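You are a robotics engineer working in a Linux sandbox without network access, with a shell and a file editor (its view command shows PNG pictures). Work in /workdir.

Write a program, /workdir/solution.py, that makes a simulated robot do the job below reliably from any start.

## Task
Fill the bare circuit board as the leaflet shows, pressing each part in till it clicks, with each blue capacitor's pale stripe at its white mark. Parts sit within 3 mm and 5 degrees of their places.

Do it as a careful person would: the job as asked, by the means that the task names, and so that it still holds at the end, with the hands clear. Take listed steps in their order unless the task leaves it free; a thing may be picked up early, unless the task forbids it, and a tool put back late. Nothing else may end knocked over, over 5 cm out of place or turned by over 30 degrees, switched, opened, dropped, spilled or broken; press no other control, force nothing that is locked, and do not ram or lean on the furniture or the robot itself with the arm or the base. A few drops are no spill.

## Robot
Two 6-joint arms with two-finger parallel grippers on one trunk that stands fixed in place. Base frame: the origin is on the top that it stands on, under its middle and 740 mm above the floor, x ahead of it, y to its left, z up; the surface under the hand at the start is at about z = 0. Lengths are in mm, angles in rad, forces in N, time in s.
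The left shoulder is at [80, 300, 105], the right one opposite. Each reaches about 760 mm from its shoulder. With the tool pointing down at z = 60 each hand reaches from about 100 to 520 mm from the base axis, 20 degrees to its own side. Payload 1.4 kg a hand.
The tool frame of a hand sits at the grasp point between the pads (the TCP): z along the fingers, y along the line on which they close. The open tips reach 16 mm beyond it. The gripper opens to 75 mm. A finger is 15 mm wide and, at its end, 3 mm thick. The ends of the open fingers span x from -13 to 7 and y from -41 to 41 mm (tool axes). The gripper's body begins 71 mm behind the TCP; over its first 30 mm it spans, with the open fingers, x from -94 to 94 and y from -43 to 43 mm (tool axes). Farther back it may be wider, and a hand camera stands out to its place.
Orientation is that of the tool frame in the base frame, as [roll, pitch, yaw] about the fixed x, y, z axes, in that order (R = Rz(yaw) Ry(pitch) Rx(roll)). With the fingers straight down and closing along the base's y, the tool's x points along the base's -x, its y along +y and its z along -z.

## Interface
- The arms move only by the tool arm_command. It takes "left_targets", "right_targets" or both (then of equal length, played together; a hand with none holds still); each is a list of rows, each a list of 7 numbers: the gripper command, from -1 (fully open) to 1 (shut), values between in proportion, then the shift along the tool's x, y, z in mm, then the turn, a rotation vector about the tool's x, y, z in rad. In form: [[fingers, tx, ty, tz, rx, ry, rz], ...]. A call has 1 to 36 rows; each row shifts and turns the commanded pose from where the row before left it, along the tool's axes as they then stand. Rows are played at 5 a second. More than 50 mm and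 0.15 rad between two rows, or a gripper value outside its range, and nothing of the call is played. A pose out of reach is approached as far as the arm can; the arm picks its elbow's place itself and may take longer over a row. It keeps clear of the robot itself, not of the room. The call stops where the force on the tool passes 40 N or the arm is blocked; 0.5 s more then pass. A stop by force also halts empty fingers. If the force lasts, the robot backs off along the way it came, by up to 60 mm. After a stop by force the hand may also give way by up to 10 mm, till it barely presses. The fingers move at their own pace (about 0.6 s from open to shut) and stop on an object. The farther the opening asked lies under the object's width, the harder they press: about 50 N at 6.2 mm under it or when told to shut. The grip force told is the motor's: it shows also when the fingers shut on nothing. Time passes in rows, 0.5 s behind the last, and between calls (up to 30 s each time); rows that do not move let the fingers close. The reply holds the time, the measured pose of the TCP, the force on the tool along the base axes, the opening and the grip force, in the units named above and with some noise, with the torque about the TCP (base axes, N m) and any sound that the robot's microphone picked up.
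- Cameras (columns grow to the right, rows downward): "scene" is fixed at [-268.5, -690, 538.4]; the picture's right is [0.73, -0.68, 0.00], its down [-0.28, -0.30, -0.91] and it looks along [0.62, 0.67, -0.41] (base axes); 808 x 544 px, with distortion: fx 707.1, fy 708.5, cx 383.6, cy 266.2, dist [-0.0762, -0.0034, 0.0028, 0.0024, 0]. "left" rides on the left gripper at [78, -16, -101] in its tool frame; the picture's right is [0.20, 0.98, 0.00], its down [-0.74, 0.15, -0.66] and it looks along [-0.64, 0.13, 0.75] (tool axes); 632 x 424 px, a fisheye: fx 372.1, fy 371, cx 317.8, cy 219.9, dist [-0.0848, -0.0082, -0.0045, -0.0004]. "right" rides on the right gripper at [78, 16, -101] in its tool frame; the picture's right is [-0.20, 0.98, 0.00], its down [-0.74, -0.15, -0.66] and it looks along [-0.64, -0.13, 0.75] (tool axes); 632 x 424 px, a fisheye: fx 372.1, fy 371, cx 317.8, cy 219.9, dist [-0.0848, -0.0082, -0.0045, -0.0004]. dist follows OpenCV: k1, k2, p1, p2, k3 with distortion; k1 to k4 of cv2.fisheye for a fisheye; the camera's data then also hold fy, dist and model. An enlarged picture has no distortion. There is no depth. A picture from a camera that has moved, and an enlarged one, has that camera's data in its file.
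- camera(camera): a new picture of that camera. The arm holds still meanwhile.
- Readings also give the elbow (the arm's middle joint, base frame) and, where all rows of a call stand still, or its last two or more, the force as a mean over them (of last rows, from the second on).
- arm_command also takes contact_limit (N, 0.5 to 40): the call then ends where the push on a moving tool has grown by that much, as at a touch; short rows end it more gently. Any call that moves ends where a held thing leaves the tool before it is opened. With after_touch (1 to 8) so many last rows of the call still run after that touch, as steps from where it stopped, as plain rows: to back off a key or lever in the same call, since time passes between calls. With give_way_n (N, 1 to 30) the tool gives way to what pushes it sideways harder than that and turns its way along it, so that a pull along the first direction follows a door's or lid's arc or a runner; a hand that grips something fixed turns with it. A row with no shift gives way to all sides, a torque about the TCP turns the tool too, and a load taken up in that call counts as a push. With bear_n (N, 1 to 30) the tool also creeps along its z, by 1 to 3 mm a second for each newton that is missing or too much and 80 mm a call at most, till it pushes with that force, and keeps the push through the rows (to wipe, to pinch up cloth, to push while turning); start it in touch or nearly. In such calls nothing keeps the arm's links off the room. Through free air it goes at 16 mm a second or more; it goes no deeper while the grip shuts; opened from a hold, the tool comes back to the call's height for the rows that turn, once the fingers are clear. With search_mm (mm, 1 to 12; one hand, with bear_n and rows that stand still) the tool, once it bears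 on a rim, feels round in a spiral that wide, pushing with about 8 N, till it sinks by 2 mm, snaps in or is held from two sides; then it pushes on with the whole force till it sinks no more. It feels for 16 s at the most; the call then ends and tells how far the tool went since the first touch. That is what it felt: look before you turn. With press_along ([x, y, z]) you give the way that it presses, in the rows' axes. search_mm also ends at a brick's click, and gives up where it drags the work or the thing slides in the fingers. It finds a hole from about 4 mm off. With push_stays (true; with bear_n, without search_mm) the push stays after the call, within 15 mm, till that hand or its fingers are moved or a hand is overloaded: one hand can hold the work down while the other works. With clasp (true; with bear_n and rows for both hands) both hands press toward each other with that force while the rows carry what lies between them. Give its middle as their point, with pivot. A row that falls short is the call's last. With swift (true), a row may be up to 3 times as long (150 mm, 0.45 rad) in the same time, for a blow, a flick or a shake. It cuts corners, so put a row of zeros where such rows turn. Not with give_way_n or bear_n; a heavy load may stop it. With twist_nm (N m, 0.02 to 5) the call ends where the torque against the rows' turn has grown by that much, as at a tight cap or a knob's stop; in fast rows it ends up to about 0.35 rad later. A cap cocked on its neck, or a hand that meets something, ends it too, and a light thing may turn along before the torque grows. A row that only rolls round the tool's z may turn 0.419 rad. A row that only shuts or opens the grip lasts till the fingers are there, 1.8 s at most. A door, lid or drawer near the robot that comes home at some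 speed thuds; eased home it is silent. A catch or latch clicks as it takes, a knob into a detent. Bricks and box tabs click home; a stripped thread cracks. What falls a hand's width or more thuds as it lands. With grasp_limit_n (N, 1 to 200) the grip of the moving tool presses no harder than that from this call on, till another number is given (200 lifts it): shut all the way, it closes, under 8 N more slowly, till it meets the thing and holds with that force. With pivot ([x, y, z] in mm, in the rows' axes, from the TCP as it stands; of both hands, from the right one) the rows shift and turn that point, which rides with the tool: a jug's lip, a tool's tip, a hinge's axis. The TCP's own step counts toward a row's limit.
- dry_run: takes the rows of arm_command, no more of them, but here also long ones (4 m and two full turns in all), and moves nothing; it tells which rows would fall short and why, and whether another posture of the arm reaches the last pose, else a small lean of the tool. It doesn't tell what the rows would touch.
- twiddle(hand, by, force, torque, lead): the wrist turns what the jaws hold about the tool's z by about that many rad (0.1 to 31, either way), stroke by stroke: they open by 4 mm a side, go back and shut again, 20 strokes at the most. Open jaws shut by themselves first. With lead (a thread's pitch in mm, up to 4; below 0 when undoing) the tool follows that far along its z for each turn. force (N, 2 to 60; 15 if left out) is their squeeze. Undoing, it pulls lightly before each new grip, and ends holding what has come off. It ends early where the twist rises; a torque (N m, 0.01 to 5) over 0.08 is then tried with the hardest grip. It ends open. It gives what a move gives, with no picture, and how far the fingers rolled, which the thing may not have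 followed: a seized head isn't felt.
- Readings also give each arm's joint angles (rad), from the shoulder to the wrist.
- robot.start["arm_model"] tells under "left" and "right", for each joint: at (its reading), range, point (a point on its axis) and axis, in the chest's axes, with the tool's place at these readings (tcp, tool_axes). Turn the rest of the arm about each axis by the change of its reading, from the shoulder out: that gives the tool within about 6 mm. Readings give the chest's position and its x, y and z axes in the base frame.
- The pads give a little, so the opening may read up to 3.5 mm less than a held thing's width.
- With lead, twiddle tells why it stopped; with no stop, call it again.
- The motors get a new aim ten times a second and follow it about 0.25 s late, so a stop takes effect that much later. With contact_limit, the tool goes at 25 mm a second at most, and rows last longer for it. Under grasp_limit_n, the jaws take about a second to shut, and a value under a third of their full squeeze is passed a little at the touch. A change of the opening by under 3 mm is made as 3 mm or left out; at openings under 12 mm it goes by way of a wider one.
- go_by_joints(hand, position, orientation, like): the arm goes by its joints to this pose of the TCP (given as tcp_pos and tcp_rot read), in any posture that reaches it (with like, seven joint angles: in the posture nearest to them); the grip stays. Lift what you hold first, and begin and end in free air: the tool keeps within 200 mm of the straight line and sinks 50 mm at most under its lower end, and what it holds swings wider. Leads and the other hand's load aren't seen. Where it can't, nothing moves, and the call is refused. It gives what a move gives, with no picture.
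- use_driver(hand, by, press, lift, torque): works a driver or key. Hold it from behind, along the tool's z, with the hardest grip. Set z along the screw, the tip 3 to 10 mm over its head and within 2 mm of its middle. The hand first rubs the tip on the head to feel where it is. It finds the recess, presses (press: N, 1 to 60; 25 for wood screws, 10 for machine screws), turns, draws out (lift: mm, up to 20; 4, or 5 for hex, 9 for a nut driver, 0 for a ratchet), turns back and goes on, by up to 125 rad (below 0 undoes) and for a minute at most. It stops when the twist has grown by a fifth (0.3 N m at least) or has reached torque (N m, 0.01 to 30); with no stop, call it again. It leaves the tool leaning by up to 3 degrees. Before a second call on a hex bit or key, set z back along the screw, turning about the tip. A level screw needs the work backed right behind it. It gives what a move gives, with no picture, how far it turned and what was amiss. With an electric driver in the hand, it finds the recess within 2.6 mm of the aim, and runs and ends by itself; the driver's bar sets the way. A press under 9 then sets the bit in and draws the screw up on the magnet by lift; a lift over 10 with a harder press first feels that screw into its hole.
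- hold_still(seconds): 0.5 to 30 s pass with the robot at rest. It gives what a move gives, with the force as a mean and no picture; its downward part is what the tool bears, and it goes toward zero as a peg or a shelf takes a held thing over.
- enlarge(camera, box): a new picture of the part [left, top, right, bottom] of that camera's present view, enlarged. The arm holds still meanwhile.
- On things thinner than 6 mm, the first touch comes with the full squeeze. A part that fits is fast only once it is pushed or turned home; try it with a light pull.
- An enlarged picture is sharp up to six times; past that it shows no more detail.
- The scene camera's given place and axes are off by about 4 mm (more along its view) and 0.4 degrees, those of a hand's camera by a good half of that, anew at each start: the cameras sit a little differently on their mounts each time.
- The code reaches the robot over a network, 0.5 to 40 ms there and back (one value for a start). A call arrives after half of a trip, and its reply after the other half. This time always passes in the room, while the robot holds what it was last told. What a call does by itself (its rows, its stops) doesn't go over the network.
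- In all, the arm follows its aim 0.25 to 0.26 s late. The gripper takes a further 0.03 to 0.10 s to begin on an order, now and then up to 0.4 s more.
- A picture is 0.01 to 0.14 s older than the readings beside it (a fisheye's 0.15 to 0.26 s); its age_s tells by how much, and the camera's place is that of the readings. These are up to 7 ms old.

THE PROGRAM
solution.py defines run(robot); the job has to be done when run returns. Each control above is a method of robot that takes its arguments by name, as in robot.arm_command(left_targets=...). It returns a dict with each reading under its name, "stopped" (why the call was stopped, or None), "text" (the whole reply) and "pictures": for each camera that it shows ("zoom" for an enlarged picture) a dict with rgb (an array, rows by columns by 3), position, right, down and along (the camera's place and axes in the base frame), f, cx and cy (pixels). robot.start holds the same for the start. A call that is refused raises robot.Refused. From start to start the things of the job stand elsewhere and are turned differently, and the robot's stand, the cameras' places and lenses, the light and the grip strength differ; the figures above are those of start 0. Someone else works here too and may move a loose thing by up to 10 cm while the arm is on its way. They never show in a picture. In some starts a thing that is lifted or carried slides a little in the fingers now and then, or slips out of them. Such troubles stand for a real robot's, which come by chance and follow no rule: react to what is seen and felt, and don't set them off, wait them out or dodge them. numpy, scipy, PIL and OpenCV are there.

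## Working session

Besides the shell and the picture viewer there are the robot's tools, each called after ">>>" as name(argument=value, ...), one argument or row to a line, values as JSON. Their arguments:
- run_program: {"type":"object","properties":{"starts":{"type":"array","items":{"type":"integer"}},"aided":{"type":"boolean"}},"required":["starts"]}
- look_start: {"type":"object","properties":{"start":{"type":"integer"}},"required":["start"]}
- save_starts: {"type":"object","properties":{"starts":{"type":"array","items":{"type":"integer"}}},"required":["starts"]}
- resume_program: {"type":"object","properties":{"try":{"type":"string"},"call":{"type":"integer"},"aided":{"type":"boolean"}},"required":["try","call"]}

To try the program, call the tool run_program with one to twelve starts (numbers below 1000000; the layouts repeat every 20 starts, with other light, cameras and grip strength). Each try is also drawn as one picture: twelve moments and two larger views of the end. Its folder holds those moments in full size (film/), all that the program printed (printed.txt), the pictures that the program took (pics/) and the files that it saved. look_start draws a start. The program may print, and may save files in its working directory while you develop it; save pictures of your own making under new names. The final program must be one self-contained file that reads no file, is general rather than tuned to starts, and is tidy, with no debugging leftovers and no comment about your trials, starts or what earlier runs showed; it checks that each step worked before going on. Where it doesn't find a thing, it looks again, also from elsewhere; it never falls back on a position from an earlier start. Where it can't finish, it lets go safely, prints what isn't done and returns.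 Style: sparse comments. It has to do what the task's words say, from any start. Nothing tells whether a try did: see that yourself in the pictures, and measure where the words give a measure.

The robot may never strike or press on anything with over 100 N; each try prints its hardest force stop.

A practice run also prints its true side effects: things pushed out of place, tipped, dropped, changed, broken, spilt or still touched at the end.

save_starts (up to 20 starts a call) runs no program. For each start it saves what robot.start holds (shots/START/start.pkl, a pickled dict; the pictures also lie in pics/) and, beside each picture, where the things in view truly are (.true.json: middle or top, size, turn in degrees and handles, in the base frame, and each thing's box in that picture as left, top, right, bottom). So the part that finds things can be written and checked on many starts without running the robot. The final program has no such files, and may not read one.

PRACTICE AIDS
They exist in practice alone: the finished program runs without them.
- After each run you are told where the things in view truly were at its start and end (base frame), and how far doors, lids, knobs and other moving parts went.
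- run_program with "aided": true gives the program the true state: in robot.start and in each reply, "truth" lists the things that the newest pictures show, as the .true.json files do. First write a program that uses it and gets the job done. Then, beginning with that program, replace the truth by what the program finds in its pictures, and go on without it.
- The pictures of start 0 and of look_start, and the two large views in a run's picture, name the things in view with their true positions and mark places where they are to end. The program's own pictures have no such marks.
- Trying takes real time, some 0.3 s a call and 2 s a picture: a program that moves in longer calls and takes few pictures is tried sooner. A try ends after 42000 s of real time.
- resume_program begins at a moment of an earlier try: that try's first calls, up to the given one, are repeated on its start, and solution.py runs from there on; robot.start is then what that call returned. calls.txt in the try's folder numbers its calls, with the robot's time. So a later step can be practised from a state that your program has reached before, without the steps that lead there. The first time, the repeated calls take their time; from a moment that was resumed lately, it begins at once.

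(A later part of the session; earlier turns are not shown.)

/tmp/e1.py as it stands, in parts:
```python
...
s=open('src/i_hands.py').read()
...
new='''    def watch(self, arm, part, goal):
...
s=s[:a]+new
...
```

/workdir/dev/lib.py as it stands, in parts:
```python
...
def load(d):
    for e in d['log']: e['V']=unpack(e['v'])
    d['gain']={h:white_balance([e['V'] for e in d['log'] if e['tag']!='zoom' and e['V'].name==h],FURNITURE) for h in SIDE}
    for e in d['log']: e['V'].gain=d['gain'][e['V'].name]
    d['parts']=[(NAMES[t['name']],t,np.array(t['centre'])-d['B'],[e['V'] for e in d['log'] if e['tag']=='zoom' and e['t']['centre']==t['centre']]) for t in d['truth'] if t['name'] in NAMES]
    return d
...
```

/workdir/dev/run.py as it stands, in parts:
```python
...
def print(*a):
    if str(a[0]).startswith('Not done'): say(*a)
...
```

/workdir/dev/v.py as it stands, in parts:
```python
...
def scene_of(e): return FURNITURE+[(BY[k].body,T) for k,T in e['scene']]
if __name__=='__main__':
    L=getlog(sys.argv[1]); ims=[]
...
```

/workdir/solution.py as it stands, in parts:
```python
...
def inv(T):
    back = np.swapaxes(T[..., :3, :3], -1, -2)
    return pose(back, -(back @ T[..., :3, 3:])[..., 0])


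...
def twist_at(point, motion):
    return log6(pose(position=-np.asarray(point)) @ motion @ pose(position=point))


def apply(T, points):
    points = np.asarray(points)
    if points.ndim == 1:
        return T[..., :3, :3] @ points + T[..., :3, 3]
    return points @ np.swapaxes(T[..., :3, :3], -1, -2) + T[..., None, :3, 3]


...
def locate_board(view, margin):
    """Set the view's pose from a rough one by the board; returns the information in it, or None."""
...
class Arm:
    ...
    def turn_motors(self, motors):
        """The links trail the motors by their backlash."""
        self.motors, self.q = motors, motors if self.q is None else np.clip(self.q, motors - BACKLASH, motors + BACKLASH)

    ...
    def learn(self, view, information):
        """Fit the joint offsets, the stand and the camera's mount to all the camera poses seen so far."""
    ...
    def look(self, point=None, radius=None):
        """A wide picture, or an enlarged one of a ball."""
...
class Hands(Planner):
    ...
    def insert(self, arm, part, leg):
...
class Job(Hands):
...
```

```bash
cd /workdir && sed -n 1838,2089p solution.py
```

```text
# ---------------------------------------------------------------- handling a part

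DETOUR = 2 * (STICTION + BACKLASH) + .005
PECK_DEPTH = 5.
BEARING = 3.
PRESSES = (6, 11, 16, 21, 26, 30, 34)
FLEX = np.array([0, .8, .8, 5.5, 6, 0]) * 1e-6 * STIFFNESS


def sureness(T, lengths, angle):
    """Information on a pose, from its spreads along the axes of T."""
    out = np.eye(6) / angle ** 2
    out[:3, :3] = T[:3, :3] / np.square(lengths) @ T[:3, :3].T
    return out


def feet(kind):
    """The points of a part that have to find their places on the board."""
    return np.array([(0, y, 5.) for y in (-15, 15)]) if kind is FUSE else np.c_[kind.pins, np.full(len(kind.pins), -PIN)]


class Misfit:
    """How far a part's feet are above and beside their places, for the nearest pose that fills the same place as the goal."""

    def __init__(self, kind, T, goal):
        if kind is FUSE:
            roll = (inv(goal) @ T)[:3, :3]
            goal = goal @ about(kind.middle, [0, 0, 0, 0, np.arctan2(roll[X, Z] - roll[Z, X], roll[X, X] + roll[Z, Z]), 0])
        offsets = apply(T, feet(kind)) - apply(goal, feet(kind))
        self.goal, self.angle = goal, angle_between(T, goal)
        self.height, self.aside = offsets[:, Z].mean(), norm(offsets[:, :2]).max()
        depth = PIN + 1.2 * (kind is FUSE) - offsets[:, Z].max()
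        self.in_line = self.angle < .07 and self.aside < .8 + 1.2 * (depth > .4 and kind is not FUSE) and depth > -2.4
        self.entered = depth > .15 and self.aside < 1 + 1.5 * (depth > 1 + (kind is FUSE)) + (depth > 2.5 and kind is not FUSE)
        self.near = self.angle < .07 and self.aside < 2.8
        self.at_rim = kind is not FUSE and ((norm(offsets[:, :2]) < 3) & (offsets[:, Z] < PIN + 1)).any()


class Hands(Planner):
    def zoom(self, arm, part, T, margin=12.):
        return arm.look(apply(T, part.kind.middle), part.kind.body.radius + margin)

    def track(self, part, T, views, spread, held=False):
        """The part's fit in these views, from where it should be; None if it isn't there."""
        kind, scene = part.kind, self.things(part)
        clues = [Clues(view, scene, apply(T, kind.middle)) for view in views]
        fit = follow_up(kind, T, clues, scene, spread)
        return fit if fit.edges > .3 and (held or fit.edges > .4 and fit.quality > .5) else None

    def way_out(self, arm, T, length=STAND_OFF):
        """Joint positions along the roomiest of some straight ways from a tool pose into free air."""
        scene = self.obstacles(arm)
        paths = [arm.away(T, length * unit(up * UP - (1 - up) * T[:3, Z])) for up in (1, .5, 0)]
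        paths = [np.array(path) for path in paths if len(path) > 1]
        return max(paths, key=lambda path: (arm.gap(path[1:], scene, 5) + 3).sum(), default=np.zeros((0, 6)))

    def withdraw(self, arm):
        path = self.way_out(arm, arm.tool)
        if len(path):
            arm.follow(path[1:])

    @contextlib.contextmanager
    def going_for(self, arm, tool):
        """After a setback on the way to a tool pose, later plans shun it."""
        try:
            yield
        except Setback:
            self.mishaps.append((arm, tool))
            raise

    def come_down(self, arm, T):
        with self.going_for(arm, T):
            path = self.way_out(arm, T)
            if not len(path):
                raise Setback(f'the {arm.name} arm has no way down')
            arm.travel(path[-1], self.obstacles(arm))
            arm.follow(path[-2::-1])

    def let_go(self, arm, wider=5.):
        arm.load = None
        arm.set_opening(max(arm.width + 1 + wider, 12))

    def forget(self, part, near):
        self.loose = [other for other in self.loose if other is not part]
        self.last_seen = near * (1, 1, 0)

    def spread_fingers(self, part, grip):
        """The opening, and the shift along it, that leave each finger the most room between the part and other things."""
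        gaps, tool, best = np.arange(.5, 6.1, .5), part.T @ grip.G, []
        for side in (1, -1):
            points = apply(tool, (FINGER_POINTS + np.multiply.outer(grip.width / 2 + gaps, [[0, 1, 0]])) * (1, side, 1))
            room = clearance(self.things(part), points + 2 * UP, 0, 2.5)
            best.append(gaps[np.argmax(np.minimum(gaps, room) + .05 * gaps)])
        return min(grip.width + sum(best), OPEN), (best[0] - best[1]) / 2

    def close_on(self, arm, part, T, grip, aside=0.):
        """From the stand-off, bring the open fingers round the part at pose T and shut them."""
        goal = T @ grip.G @ shift(y=aside)
        clear = min(TIP + 3 - apply(inv(grip.G), part.kind.bulk.corners)[:, Z].min(), STAND_OFF)
        for back in (clear, 0):
            arm.glide(goal @ shift(z=-back))
            miss = arm.settle(goal @ shift(z=-back), 10 * UP)
        if miss < 2.5:
            arm.set_opening(0)
        if miss >= 2.5 or abs(arm.width + 1 - grip.width) > 2.5:
            arm.set_opening(max(arm.width + 4, grip.width + 6))
            arm.glide(goal @ shift(z=-STAND_OFF))
            raise Setback(f'the {arm.name} hand did not get hold of the {part.kind.name}')

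    def note_grip(self, arm, part, T):
        part.grip = inv(arm.tool) @ T
        part.hold.G = inv(part.grip)[None]

    def take_on(self, arm, part, grip):
        self.loose = [other for other in self.loose if other is not part]
        arm.load, arm.other.load, part.hold = part, None, grip[None]
        part.hold.cost = np.zeros(1)
        self.note_grip(arm, part, arm.tool @ inv(grip.G))

    def check_grip(self, arm):
        """See how the part sits in the fingers; one picture tells little of its distance."""
        part = arm.load
        view = self.zoom(arm, part, arm.tool @ part.grip)
        T = arm.tool @ part.grip
        fit = self.track(part, T, [view], sureness(arm.tool, (1.2, .6, 1.2), .05), True)
        if fit:
            was, now = apply(T, part.kind.middle), apply(fit.each[0], part.kind.middle)
            ray = unit(now - view.eye)
            farther, most = (now - was) @ ray, .5 + norm(np.cross(now - was, ray))
            self.note_grip(arm, part, pose(position=(np.clip(farther, -most, most) - farther) * ray) @ fit.each[0])

    def confirm(self, arm, part):
        """The lying part's pose as the hand over it sees it. One that is hard to see from there is believed once it was found twice more."""
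        kind = part.kind
        fit = self.track(part, part.T, [self.zoom(arm, part, part.T)], sureness(np.eye(4), (2.5, 2.5, 1), .06))
        if fit and same_pose(kind, fit.each[0], part.T, 9, .2 if fit.edges > .5 else .08):
            return fit.each[0]
        if sum(other.kind is kind and same_pose(kind, other.T, part.T, 2, .1) for other in self.unseen) > 1:
            return part.T
        self.unseen.append(part)
        raise Setback(f'the {kind.name} is not where it was')

    def pick(self, arm, part, grip):
        self.make_room(arm)
        arm.opening, aside = self.spread_fingers(part, grip)
        with self.going_for(arm, part.T @ grip.G):
            arm.travel(arm.joints_for(part.T @ grip.G @ shift(y=aside, z=-STAND_OFF)), self.obstacles(arm))
            try:
                self.close_on(arm, part, self.confirm(arm, part), grip, aside)
            except Setback:
                self.forget(part, part.middle)
                raise
        self.take_on(arm, part, grip)
        self.withdraw(arm)
        self.check_grip(arm)

    def hand_over(self, part, leg):
        giver, taker, grip = leg.giver, leg.taker, leg.second
        self.make_room(giver)
        giver.travel(giver.joints_for(leg.meeting @ inv(part.grip)), self.obstacles(giver))
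        taker.opening = min(grip.width + 8, OPEN)
        taker.travel(taker.joints_for(giver.tool @ part.grip @ grip.G @ shift(z=-STAND_OFF)), self.obstacles(taker))
        before = part.grip
        views = [self.zoom(arm, part, giver.tool @ part.grip, 16) for arm in (taker, giver)]
        views[0].sureness = np.linalg.inv(np.linalg.inv(views[0].sureness) + np.diag(np.repeat([1.5, .008], 3) ** 2))
        fit = self.track(part, giver.tool @ part.grip, views, sureness(giver.tool, (1.2, .6, 1.2), .05), True)
        if not fit:
            raise Setback(f'the {part.kind.name} was not seen in the {giver.name} hand')
        self.note_grip(giver, part, fit.each[1])
        rooms = [hands_apart(giver, Grips(inv(held)[None], part.hold.width, *[None] * 3), taker, grip[None], 8)[0, 0]
                 for held in (before, part.grip)]
        if not same_pose(part.kind, before, part.grip, 6, .25) or rooms[1] < min(rooms[0] - .7, 1):
            raise Setback(f'the {part.kind.name} has shifted in the fingers')
        self.close_on(taker, part, fit.each[0], grip)
        self.let_go(giver, 8)
        self.take_on(taker, part, grip)
        giver.glide(giver.tool @ shift(z=-STAND_OFF - 6))
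        self.check_grip(taker)
        self.park(giver)

    def put_down(self, arm, part, goal):
        self.make_room(arm)
        T = goal @ inv(part.grip)
        self.come_down(arm, shift(z=5) @ T)
        arm.settle(shift(z=5) @ T, within=1.5)
        arm.glide(shift(z=-1.5) @ T)
        part.T = arm.tool @ part.grip
        part.T[Z, 3] = goal[Z, 3]
        self.loose.append(part)
        self.let_go(arm, 8)
        self.withdraw(arm)
        fit = self.track(part, part.T, [self.zoom(arm, part, part.T)], sureness(np.eye(4), (2.5, 2.5, .5), .08))
        if not fit or unlikely(part.kind, fit.T, self.things(part)) > 1:
            self.forget(part, part.middle)
        else:
            part.T = resting(part.kind, fit.T, self.things(part))

    def fix_of(self, arm):
        """The motion that takes the arm's camera from where it is reckoned to be to where its picture shows it."""
        return self.sight(arm, unsure=True).T @ inv(arm.tool @ arm.lens())

    def watch(self, arm, part, goal, fixes):
        """Bring the other arm's camera to where it sees the part over its place, from across the holder's view."""
        kind, watcher = part.kind, arm.other
        centre = apply(goal, kind.middle / 2) + 6 * UP
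        down, near = arm.joints_for(shift(z=[0, 1]) @ goal @ inv(part.grip))
        up = down + (PIN + 15) * (near - down)
        pressed = np.array([up, down, down + PRESSES[2] * pressing(down, apply(part.grip, feet(kind).mean(0)))])
        qs, cameras = watcher.outlooks(centre, (170, 350), (14, 55), 24000)
        eyes, own = cameras[:, :3, 3], unit((arm.tool @ arm.lens())[:3, 3] - centre)
        rays = unit(eyes - centre)
        cost = 2 * (rays @ own) ** 2 + (1 + (kind is CHOKE)) * (unit(rays[:, :2]) @ unit(own[:2])) ** 2 + norm(eyes - centre) / 400
        if kind is CAPACITOR:
            # One of the two cameras should face the stripe.
            cost += 1.5 * np.clip(np.minimum(rays[:, X], own[X]) + .4, 0, .6)
        order = np.argsort(cost)[:4000]
        order = order[watcher.berth(qs[order], pressed) >= 18]
        order = order[watcher.gap(qs[order], self.obstacles(watcher) + arm.bodies(up)[-3:], 18) >= 18][:900]
        order = order[watcher.body_gap(qs[order], [body for q in pressed for body in arm.bodies(q)]) > 10]
        order = [i for i in order[::len(order) // 250 + 1] if arm.body_gap(pressed, watcher.bodies(qs[i])).min() > 10]
        scene = self.things() + arm.bodies(down + PIN * (near - down))
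        telling = kind.points[(kind.points[:, Z] < 4) | (kind is not CHOKE)]
        telling = apply(shift(z=PIN) @ goal, np.concatenate([telling[::len(telling) // 25], *[feet(kind)] * 3]))
        around = circle(kind.size[:2].max() / 2 + 8, BOARD_TOP + 1, *goal[:2, 3], 16)
        order.sort(key=lambda i: cost[i] - 3 * in_sight(scene, eyes[i], telling).mean() - in_sight(scene, eyes[i], around).mean())
        with contextlib.suppress(Setback):
            if self.visit(watcher, qs[order], 18) is not None:
                fixes[watcher] = self.fix_of(watcher)

    def dismiss(self, watcher, fixes):
        fixes.pop(watcher, None)
        with contextlib.suppress(Setback):
            self.park(watcher)

    def gauge(self, arm, part, goal, fixes):
        """The held part's fit over the board; fixes keeps what each camera's pose had to be corrected by."""
        views = []
        for each, fix in fixes.items():
            view = each.look(apply(inv(fix) @ goal, part.kind.middle / 2) + 5 * UP, part.kind.body.radius + 26)
            told, view.T = view.T, fix @ view.T
            if not self.anchor(view, False, LANDMARKS[:1], .47):
                view.sureness = view.sureness / 9
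            fixes[each] = view.T @ inv(told)
            views.append(view)
        return self.track(part, fixes[arm] @ arm.tool @ part.grip, views, sureness(arm.tool, (1.2, .8, 1.2), .05), True)

    def peck(self, arm, aim, height):
        """Rise, and come down on the aim with every joint turning the same way each time."""
        lift = arm.joints_for(shift(z=1) @ arm.tool_at(aim)) - aim
        sides = np.where(np.abs(lift) > 3e-4, np.sign(lift), (1, -1, -1, 1, 1, 1))
        top = aim + sides * np.maximum(DETOUR - 9 * np.abs(lift), 0)
        top = top + lift * (18 - arm.tool_at(top)[Z, 3] + arm.tool_at(aim)[Z, 3])
```

```bash
cd /workdir && cat runs/051_start313/pics/010_left.json; echo; sed -n 471,686p solution.py; python - <<'E'
from PIL import Image, ImageDraw
ns='010 012 015 018 021 023 025 028 030 034 038 040 044 047 050 247'.split()
out=Image.new('RGB',(1600,1072))
for i,n in enumerate(ns):
    c=Image.open(f'runs/051_start313/pics/{n}_left.png').convert('RGB').resize((400,268),Image.LANCZOS)
    ImageDraw.Draw(c).text((4,4),n,fill=(255,255,0)); out.paste(c,(i%4*400,i//4*268))
out.save('dev/left_313.png')
E
```

```text
{"position": [196.1, -36.0, 312.5], "right": [-0.7672, 0.4626, -0.4443], "down": [0.1378, 0.7953, 0.5903], "along": [0.6265, 0.3917, -0.6738], "f": 372.1, "cx": 317.8, "cy": 219.9, "fy": 371.0, "dist": [-0.0848, -0.0082, -0.0045, -0.0004], "model": "fisheye", "age_s": 0.256}
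# ---------------------------------------------------------------- pictures

def sample(image, pixels):
    flat = pixels.reshape(-1, pixels.shape[-2], 2).astype(np.float32)
    values = cv2.remap(image, flat, None, cv2.INTER_LINEAR, borderMode=cv2.BORDER_REPLICATE)
    return values.reshape(pixels.shape[:-1] + image.shape[2:])


def blur(image, sigma):
    return cv2.GaussianBlur(image, (0, 0), sigma)


class View:
    """A picture with its camera's pose, how sure that pose is, and what of the robot stood in it."""

    def __init__(self, picture, T=np.eye(4), riding=(), standing=()):
        self.rgb, self.T, self.riding, self.standing = picture['rgb'], T, list(riding), list(standing)
        self.focus = np.array([picture['f'], picture.get('fy', picture['f'])])
        self.size = np.array(self.rgb.shape[1::-1])
        self.bend = picture['dist'] if picture.get('model') == 'fisheye' else None
        self.middle = np.array([picture['cx'], picture['cy']]) - (.5 if self.bend is None else .85)
        self.sureness = np.diag(1 / np.repeat([.8, .003], 3) ** 2)
        self.gain, self.q = np.ones(3), None

    @property
    def eye(self):
        return self.T[:3, 3]

    @property
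    def robot(self):
        return [(body, self.T @ T) for body, T in self.riding] + self.standing

    def bent(self, angle):
        return angle * np.polyval([*self.bend[::-1], 1], angle * angle)

    def project_local(self, points):
        flat, depth = points[..., :2], points[..., 2]
        if self.bend is None:
            return flat / np.maximum(depth, 1)[..., None] * self.focus + self.middle
        off = norm(flat) + 1e-9
        return flat * (self.bent(np.minimum(np.arctan2(off, depth), 1.35)) / off)[..., None] * self.focus + self.middle

    def project(self, points):
        return self.project_local((points - self.eye) @ self.T[:3, :3])

    def rays(self, pixels):
        flat = (pixels - self.middle) / self.focus
        if self.bend is not None:
            angles, off = np.linspace(0, 1.35, 200), norm(flat) + 1e-9
            flat = flat * (np.tan(np.interp(off, self.bent(angles), angles)) / off)[..., None]
        return unit(np.concatenate([flat, np.ones(flat.shape[:-1] + (1,))], -1)) @ self.T[:3, :3].T

    def holds(self, pixels, border=3):
        inside = ((pixels > border) & (pixels < self.size - 1 - border)).all(-1)
        return inside if self.bend is None else inside & (norm(pixels - self.middle) < .52 * self.size[0] - border)

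    def scale(self, point):
        """Pixels to the millimetre at a point."""
        ray = unit(point - self.eye)
        across = unit(np.cross(ray, self.T[:3, 0]))
        return norm(self.project(point + np.array([across, np.cross(ray, across)])) - self.project(point)).mean()

    def blurred(self, sigma):
        return self.blur_level(max(int(round(2 * np.log2(sigma))), -1))

    @functools.lru_cache(24)
    def blur_level(self, level):
        return blur(np.float32(self.rgb), 2 ** (level / 2))


def shown_edges(view, body, T, scene, thin=1):
    """The body's edge samples that the view shows, in world terms."""
    edges = body.edges[::thin]
    towards = unit(apply(inv(T), view.eye) - edges[:, :3])
    a, b = np.einsum('ij,ij->i', towards, edges[:, 6:9]), np.einsum('ij,ij->i', towards, edges[:, 9:12])
    lengths = edges[:, 12] * norm(np.cross(towards, edges[:, 3:6]))
    lengths = lengths * np.where(a * b < 0, 1, edges[:, 13] * np.clip(4 * np.minimum(a, b) - .2, 0, 1))
    keep = lengths > .2 * edges[:, 12]
    points = apply(T, edges[:, :3])
    keep[keep] = view.holds(view.project(points[keep]), 5)
    points, along = points[keep], edges[keep, 3:6] @ T[:3, :3].T
    across = unit(np.cross(along, points - view.eye))
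    seen = in_sight([(body, T)] + scene, view.eye, points)
    for side in (-1, 1):
        seen[seen] = in_sight(view.robot, view.eye, points[seen] + side * across[seen], 1.5)
    return points[seen], along[seen], across[seen], lengths[keep][seen], edges[keep, 14][seen]


def match_edges(view, points, along, across, lengths, bright, reach):
    """How far across each edge sample the picture's own edge lies, and how clear it is (0 to 1)."""
    centre = view.project(points)
    side, run = view.project(points + across) - centre, view.project(points + along) - centre
    step = np.maximum(reach / 8, .5 / norm(side))
    taps = np.arange(-11, 12)
    spread = unit(run) * (lengths * norm(side))[:, None]
    pixels = (centre[:, None, None] + (side * step[:, None])[:, None, None] * taps[:, None]
              + spread[:, None, None] * np.array([-.33, 0, .33])[:, None, None])
    profile = sample(view.blurred(.8 * np.median(step * norm(side))), pixels).mean(1)
    change = profile[:, 4:] + profile[:, 3:-1] - profile[:, 1:-3] - profile[:, :-4]
    strength = np.where(bright[:, None] == 0, norm(change), np.maximum(change.sum(-1) * np.sign(bright)[:, None], 0) / 1.7)
    inner = strength[:, 1:-1]
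    contrast = inner / (profile[:, 3:-3].mean(-1) + 40)
    clear = contrast ** 2 / (contrast ** 2 + .1 ** 2) * ((inner > strength[:, :-2]) & (inner >= strength[:, 2:]))
    offsets = taps[3:-3] * step[:, None]
    best = (clear * contrast ** .25 * np.exp(-(offsets / np.maximum(reach, 4 * step)[:, None]) ** 2)).argmax(1)
    rows = np.arange(len(best))
    before, at, after = (strength[rows, best + k] for k in range(3))
    finer = np.clip((before - after) / np.minimum(2 * (before - 2 * at + after), -1e-6), -.5, .5)
    smear = np.sign(bright) * np.hypot(bright, np.hypot(1 / norm(side), 1.2 * step)) - bright
    return offsets[rows, best] + finer * step + smear, clear[rows, best], 1 / norm(side)


def edge_pull(view, edges, centre, reach):
    """Normal equations for the motion about centre that lays the edges on the picture's, and their support."""
    points, _, across, lengths, _ = edges
    if len(points) < 3:
        return np.zeros((6, 6)), np.zeros(6), 0.
    offsets, clear, pixel = match_edges(view, *edges, reach)
    spread = np.hypot(.1, .45 * pixel)
    fit = clear / (1 + (offsets / np.maximum(reach / 2.5, 1.5 * spread)) ** 2) ** 2
    rows = np.concatenate([across, np.cross(points - centre, across)], 1)
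    weighted = rows.T * (fit * lengths / 6 / spread ** 2)
    return weighted @ rows, weighted @ offsets, fit @ lengths / lengths.sum()


def moved_edges(edges, motion):
    points, along, across, *rest = edges
    return apply(motion, points), along @ motion[:3, :3].T, across @ motion[:3, :3].T, *rest


def best_shift(view, edges):
    """The shift of the camera, of up to a centimetre and a half, that brings the most edges onto some contrast."""
    points, _, across, lengths, _ = (column[::len(column) // 500 + 1] for column in edges)
    tone = np.log(view.blurred(.7 * view.scale(points.mean(0))) + 40)
    shifts = grid(*[np.arange(-15, 15.1, 1.5)] * 2, np.arange(-9, 10, 4.5)) @ view.T[:3, :3].T
    contrast = norm(np.subtract(*[sample(tone, view.project(points + side * across - shifts[:, None])) for side in (1, -1)]))
    return shifts[np.argmax(contrast ** 2 / (contrast ** 2 + .15 ** 2) @ lengths)]


def anchor(view, scene, landmarks, reaches, least, search=False):
    """Correct the camera's pose by the landmarks' edges; returns the information in them and how much of them agreed."""
    parts = [shown_edges(view, body, T, scene) for body, T in landmarks]
    edges = [np.concatenate(column) for column in zip(*parts)]
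    start, total = view.T, np.zeros(6)
    sureness = np.diag(np.repeat([3, .012], 3) ** -2.) if search else view.sureness
    if search:
        if edges[3].sum() < 600:
            return None
        view.T = pose(position=best_shift(view, edges)) @ view.T
    for reach in reaches:
        H, pull, support = edge_pull(view, edges, view.eye, reach)
        step = np.linalg.solve(H + sureness, -pull - sureness @ total)
        view.T, total = about(view.eye, step) @ view.T, total + step
    if support < least:
        view.T = start
        return None
    view.sureness = sureness + H
    return H, support * edges[3].sum(), support


def find_board(view, margin, turns):
    """Search the picture for the board's print; returns the match's strength and the camera pose it implies."""
    def detail(image):
        return blur(image, 1.2) - blur(image, 5)

    print_ = np.zeros((130 * 8, 190 * 8), np.uint8)
    for loop, bright in silkscreen():
        cv2.fillPoly(print_, [np.int32((loop[:, 1::-1] + (95, 65)) * 8)], int(bright > 0))
    print_ = detail(cv2.resize(np.float32(print_), (190, 130), interpolation=cv2.INTER_AREA))
    xs, ys = np.arange(-65 - margin, 65 + margin) + .5, np.arange(-95 - margin, 95 + margin) + .5
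    plane = sample(np.float32(view.rgb), view.project(grid(xs, ys, [BOARD_TOP]).reshape(len(xs), len(ys), 3)))
    green = blur(np.float32(blur(plane[..., 1] - 1.15 * plane[..., 0], 3) > 0), 2)
    plane = np.clip(detail(plane[..., 0]), -12, 20) * green + RANDOM.normal(0, .7, green.shape).astype(np.float32)
    found = []
    for angle, scale in grid(turns, (.88, .94, 1, 1.06, 1.12)):
        turned = cv2.warpAffine(print_, cv2.getRotationMatrix2D((94.5, 64.5), angle, scale), (190, 130))
        _, strength, _, place = cv2.minMaxLoc(cv2.matchTemplate(plane, turned, cv2.TM_CCORR_NORMED))
        found.append((strength, angle, scale, place))
    strength, angle, scale, (column, row) = max(found)
    motion = shift(row - margin, column - margin) @ turn(Z, np.radians(angle))
    camera = inv(motion) @ view.T
    camera[:3, 3] = (camera[:3, 3] - BOARD_TOP * UP) / scale + BOARD_TOP * UP
    return strength, camera


def locate_board(view, margin):
    """Set the view's pose from a rough one by the board; returns the information in it, or None."""
    guess = view.T
    for margin, turns in [(margin, range(-30, 31, 3))] * (margin > 50) + [(40, range(-8, 9, 2))] * (margin > 10):
        view.T = find_board(view, margin, turns)[1]
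    for reaches in ((8, 6, 6, 5, 4, 3), (4, 3, 3, 2, 2, 1.2, .8, .6)):
        view.sureness = np.diag(np.repeat([15, .05], 3) ** -2.)
        agreed = anchor(view, FURNITURE, LANDMARKS, reaches, 0)
    if agreed[2] > .38 and agreed[1] > 1000:
        return agreed[0]
    view.T, view.sureness = guess, np.diag(np.repeat([15, .05], 3) ** -2.)
    return None


def pixel_grid(view, step):
    return grid(*[np.arange(step / 2 - .5, size - step / 2, step) for size in view.size])


def white_balance(views, scene):
    """The gains that give the pallet its usual colour in these pictures."""
    colours = []
    for view in views:
        pixels = pixel_grid(view, 8)
        pixels = pixels[view.holds(pixels)]
        bare = cast(scene + view.robot, view.eye, view.rays(pixels))[1] == PAINTS.index('pallet')
        colours += list(sample(view.rgb, pixels[None])[0][bare] + 1.)
    colours = np.array(colours)
    tint = np.median((colours / colours[:, 1:2])[colours.max(1) <= max(250, np.percentile(colours.max(1), 20))], 0)
    return np.array([154, 150, 130]) / tint / np.median(colours[:, 1])
```

>>> save_starts(
  starts=[313],
)

```text
shots/313: start.pkl, pics/000_scene.true.json, pics/000_right.true.json, pics/000_left.true.json
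```

View /workdir/dev/left_313.png

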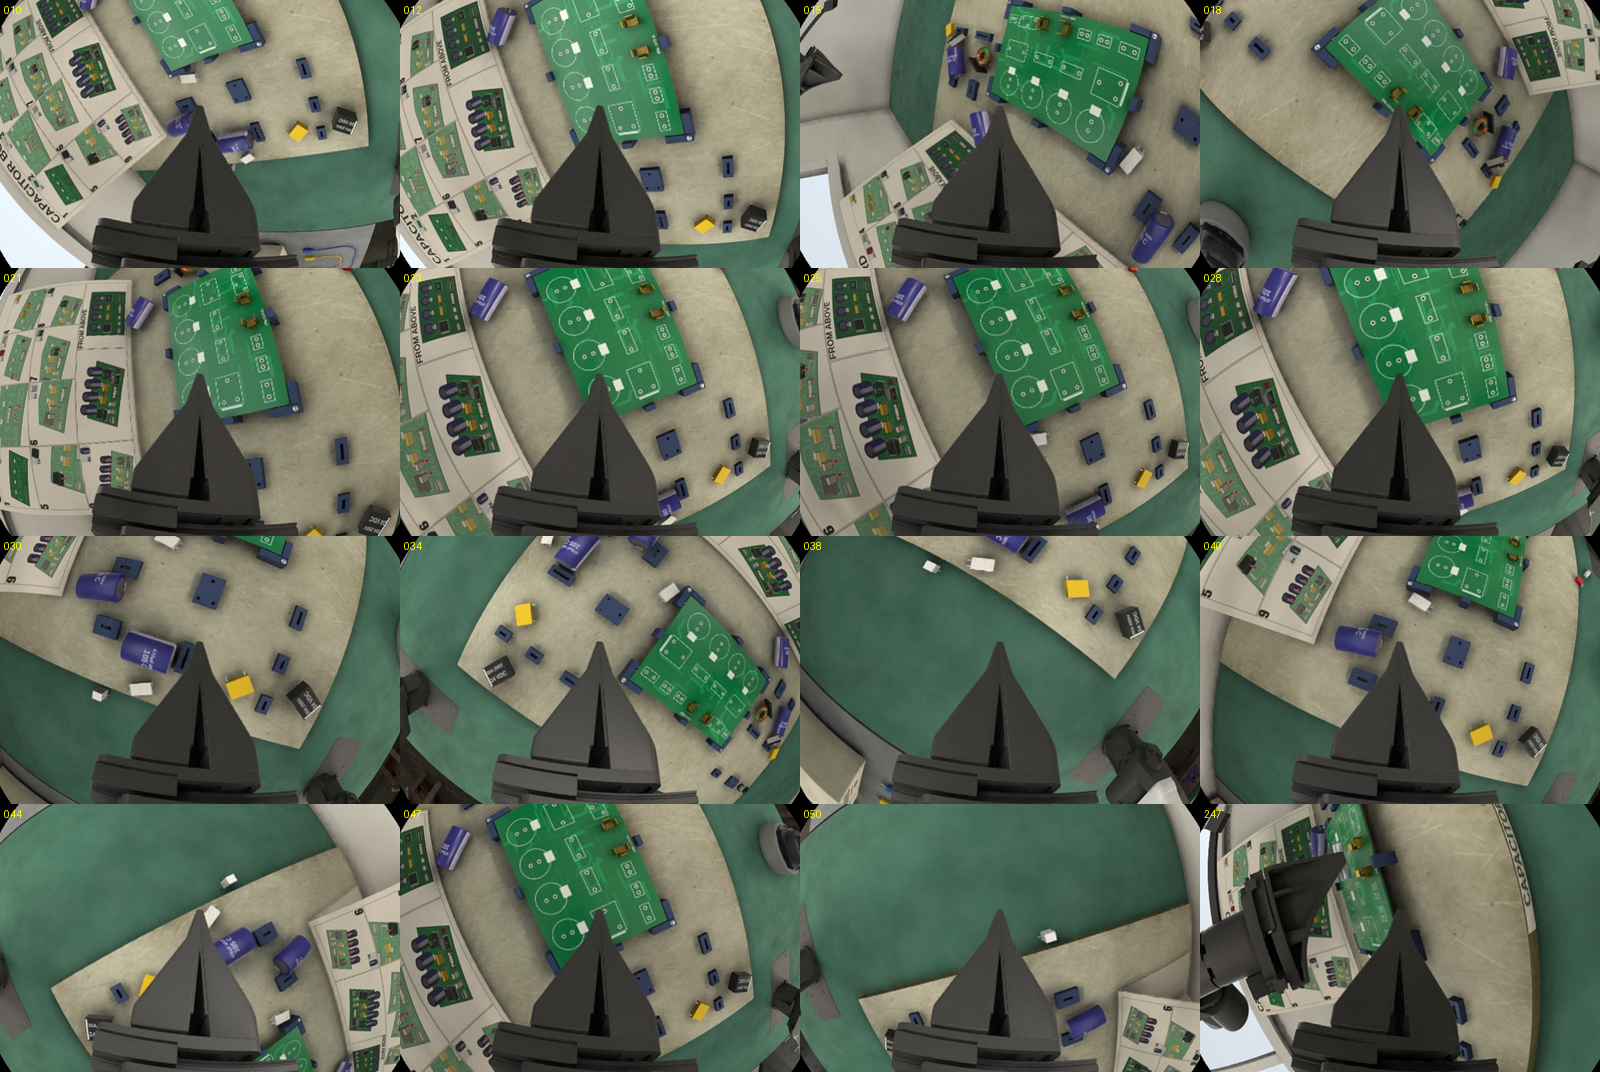

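```bash
cd /workdir && cat > dev/replaycal.py <<'E'
import sys,json,pickle,glob,os
sys.path.insert(0,'/workdir')
import solution as S
from solution import *
np.set_printoptions(precision=1,suppress=True,linewidth=200)
def pic(f):
    d=json.load(open(f[:-4]+'.json')); d['rgb']=cv2.imread(f)[...,::-1].copy(); return d
class R:
    Refused=Exception
    def __init__(s,start): s.start=start; s.f=None
    def camera(s,camera): return {'pictures':{camera:pic(s.f)}}
if __name__=='__main__':
    run,st=sys.argv[1],sys.argv[1].split('start')[1]
    r=R(pickle.load(open(f'shots/{st}/start.pkl','rb')))
    job=Job(r)
    A=S.anchor; last=[None]
    def anc(*a,**k):
        last[0]=A(*a,**k); return last[0]
    S.anchor=anc
    for arm in job.arms:
        arm.width=arm.opening=0; arm.turn_motors(arm.home)
    for arm in job.arms:
        fs=sorted(glob.glob(f'runs/{run}/pics/*_{arm.name}.png'),key=lambda f:int(os.path.basename(f).split('_')[0]))[1:11]
        for f in fs:
            r.f=f; v=arm.look(); T0=v.T; found=len(arm.sightings)
            info=locate_board(v,40 if found>1 else 200)
            if info is not None: arm.learn(v,info)
            print(os.path.basename(f),info is not None,'len %.0f sup %.2f'%last[0][1:],twist_at(T0[:3,3],v.T@inv(T0))*np.repeat([1,57.3],3),'board@',apply(arm.foot@inv(arm.stand),np.zeros(3)),arm.errors[:6]*57.3)
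        if not arm.other.sightings: arm.other.base = arm.stand @ inv(arm.foot) @ arm.other.foot
        arm.turn_motors(arm.home)
E
python dev/replaycal.py 051_start313
```

```text
010_left.png True len 1414 sup 0.48 [ 34.6  82.1 -20.1   2.5   1.2   1.5] board@ [359.7 -83.1   0. ] [ 0.7  1.4  1.5 -0.2  1.   0.3]
012_left.png True len 2806 sup 0.72 [ 6.8 -9.5  7.   1.3  1.2  0.5] board@ [353.7 -68.2   0. ] [-0.8 -2.3  2.4  4.6  1.6  2.3]
015_left.png True len 3196 sup 0.65 [ 9.   3.8 -5.1 -0.8  0.   0.4] board@ [351.3 -67.3   0. ] [-0.4 -0.6  1.4  4.5  1.   2. ]
018_left.png True len 3182 sup 0.67 [-4.5 -2.9 -3.   0.4  0.3  0.4] board@ [353.  -70.5   0. ] [-0.1  0.2  0.4  4.5  0.6  2. ]
021_left.png True len 2601 sup 0.67 [-0.2  0.3 -0.6 -0.2  0.1 -0.1] board@ [353.8 -69.5   0. ] [-0.1 -0.   0.7  4.5  0.5  2. ]
023_left.png True len 3130 sup 0.79 [ 2.8  1.6  0.2 -0.2 -0.2  0.2] board@ [352.2 -69.8   0. ] [0.9 0.  0.3 4.6 0.5 1.9]
025_left.png True len 3279 sup 0.77 [-1.8 -1.1  0.1 -0.1  0.  -0.2] board@ [353.5 -67.8   0. ] [-0.7 -0.1  0.2  4.8  0.5  1.9]
028_left.png True len 2887 sup 0.79 [ 1.  -0.1  0.2 -0.1  0.2  0.1] board@ [353.2 -69.3   0. ] [-0.8 -0.1  0.3  4.7  0.4  1.8]
030_left.png False len 155 sup 0.08 [-0. -0.  0.  0.  0.  0.] board@ [353.2 -69.3   0. ] [-0.8 -0.1  0.3  4.7  0.4  1.8]
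034_left.png True len 3818 sup 0.67 [ 1.4 -1.3  0.2  0.1  0.  -0.1] board@ [352.8 -68.8   0. ] [-0.5  0.1  0.3  4.6  0.5  1.9]
060_right.png True len 2735 sup 0.61 [ 5.1 -4.2 -6.2 -1.4  1.3 -1.8] board@ [360.2 -67.1   0. ] [-0.9  0.5  0.4  0.9 -0.3 -0.7]
062_right.png True len 2891 sup 0.61 [-0.5  0.3  2.   0.  -0.1  0. ] board@ [359.2 -70.4   0. ] [-0.2 -0.8  1.5  1.4 -0.5 -1.4]
065_right.png True len 2856 sup 0.64 [ 5.9 -0.7  2.1  0.7  0.4 -0.1] board@ [354.2 -68.7   0. ] [ 0.2 -0.   0.4  2.5  0.1 -2.1]
068_right.png True len 2724 sup 0.63 [ 2.5  0.4 -0.1 -0.  -0.2 -0. ] board@ [353.3 -68.2   0. ] [ 0.2  0.2 -0.2  2.7 -0.1 -2. ]
070_right.png True len 2259 sup 0.62 [ 1.1 -0.   0.1  0.   0.2 -0.2] board@ [353.1 -67.7   0. ] [ 0.1  0.3 -0.3  2.8  0.  -1.9]
073_right.png True len 2075 sup 0.59 [-0.9  0.4 -1.9 -0.2 -0.3 -0. ] board@ [353.1 -66.7   0. ] [ 0.  -0.2 -0.1  2.8  0.  -1.9]
076_right.png True len 2152 sup 0.61 [-0.4  0.4  0.6 -0.2 -0.1  0. ] board@ [352.9 -66.6   0. ] [ 0.  -0.1 -0.1  2.7  0.  -1.9]
079_right.png True len 2823 sup 0.75 [ 0.2 -0.5  0.1  0.1 -0.  -0.1] board@ [352.9 -66.7   0. ] [ 0.  -0.1 -0.   2.7  0.1 -1.8]
081_right.png True len 1188 sup 0.64 [-0.3 -1.2  0.1  0.1 -0.  -0. ] board@ [352.8 -65.8   0. ] [ 0.   0.  -0.1  2.7  0.1 -1.8]
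085_right.png False len 86 sup 0.07 [-0.  0.  0.  0.  0.  0.] board@ [352.8 -65.8   0. ] [ 0.   0.  -0.1  2.7  0.1 -1.8]
```

```bash
cd /workdir && cat > dev/sheet.py <<'E'
import sys,glob,os,json
from PIL import Image, ImageDraw
run,a,b=sys.argv[1],int(sys.argv[2]),int(sys.argv[3])
fs=sorted((f for f in glob.glob(f'runs/{run}/pics/*.png') if a<=int(os.path.basename(f).split('_')[0])<=b),key=lambda f:int(os.path.basename(f).split('_')[0]))
W=160; n=10
out=Image.new('RGB',(W*n,W*((len(fs)+n-1)//n)))
for i,f in enumerate(fs):
    c=Image.open(f).convert('RGB'); c.thumbnail((W,W),Image.LANCZOS)
    ImageDraw.Draw(c).text((2,2),os.path.basename(f)[:-4],fill=(255,0,0)); out.paste(c,(i%n*W,i//n*W))
out.save(sys.argv[4])
E
python dev/sheet.py 051_start313 95 245 dev/s1.png; python dev/sheet.py 051_start313 300 600 dev/s2.png
```

```text
(no output)
```

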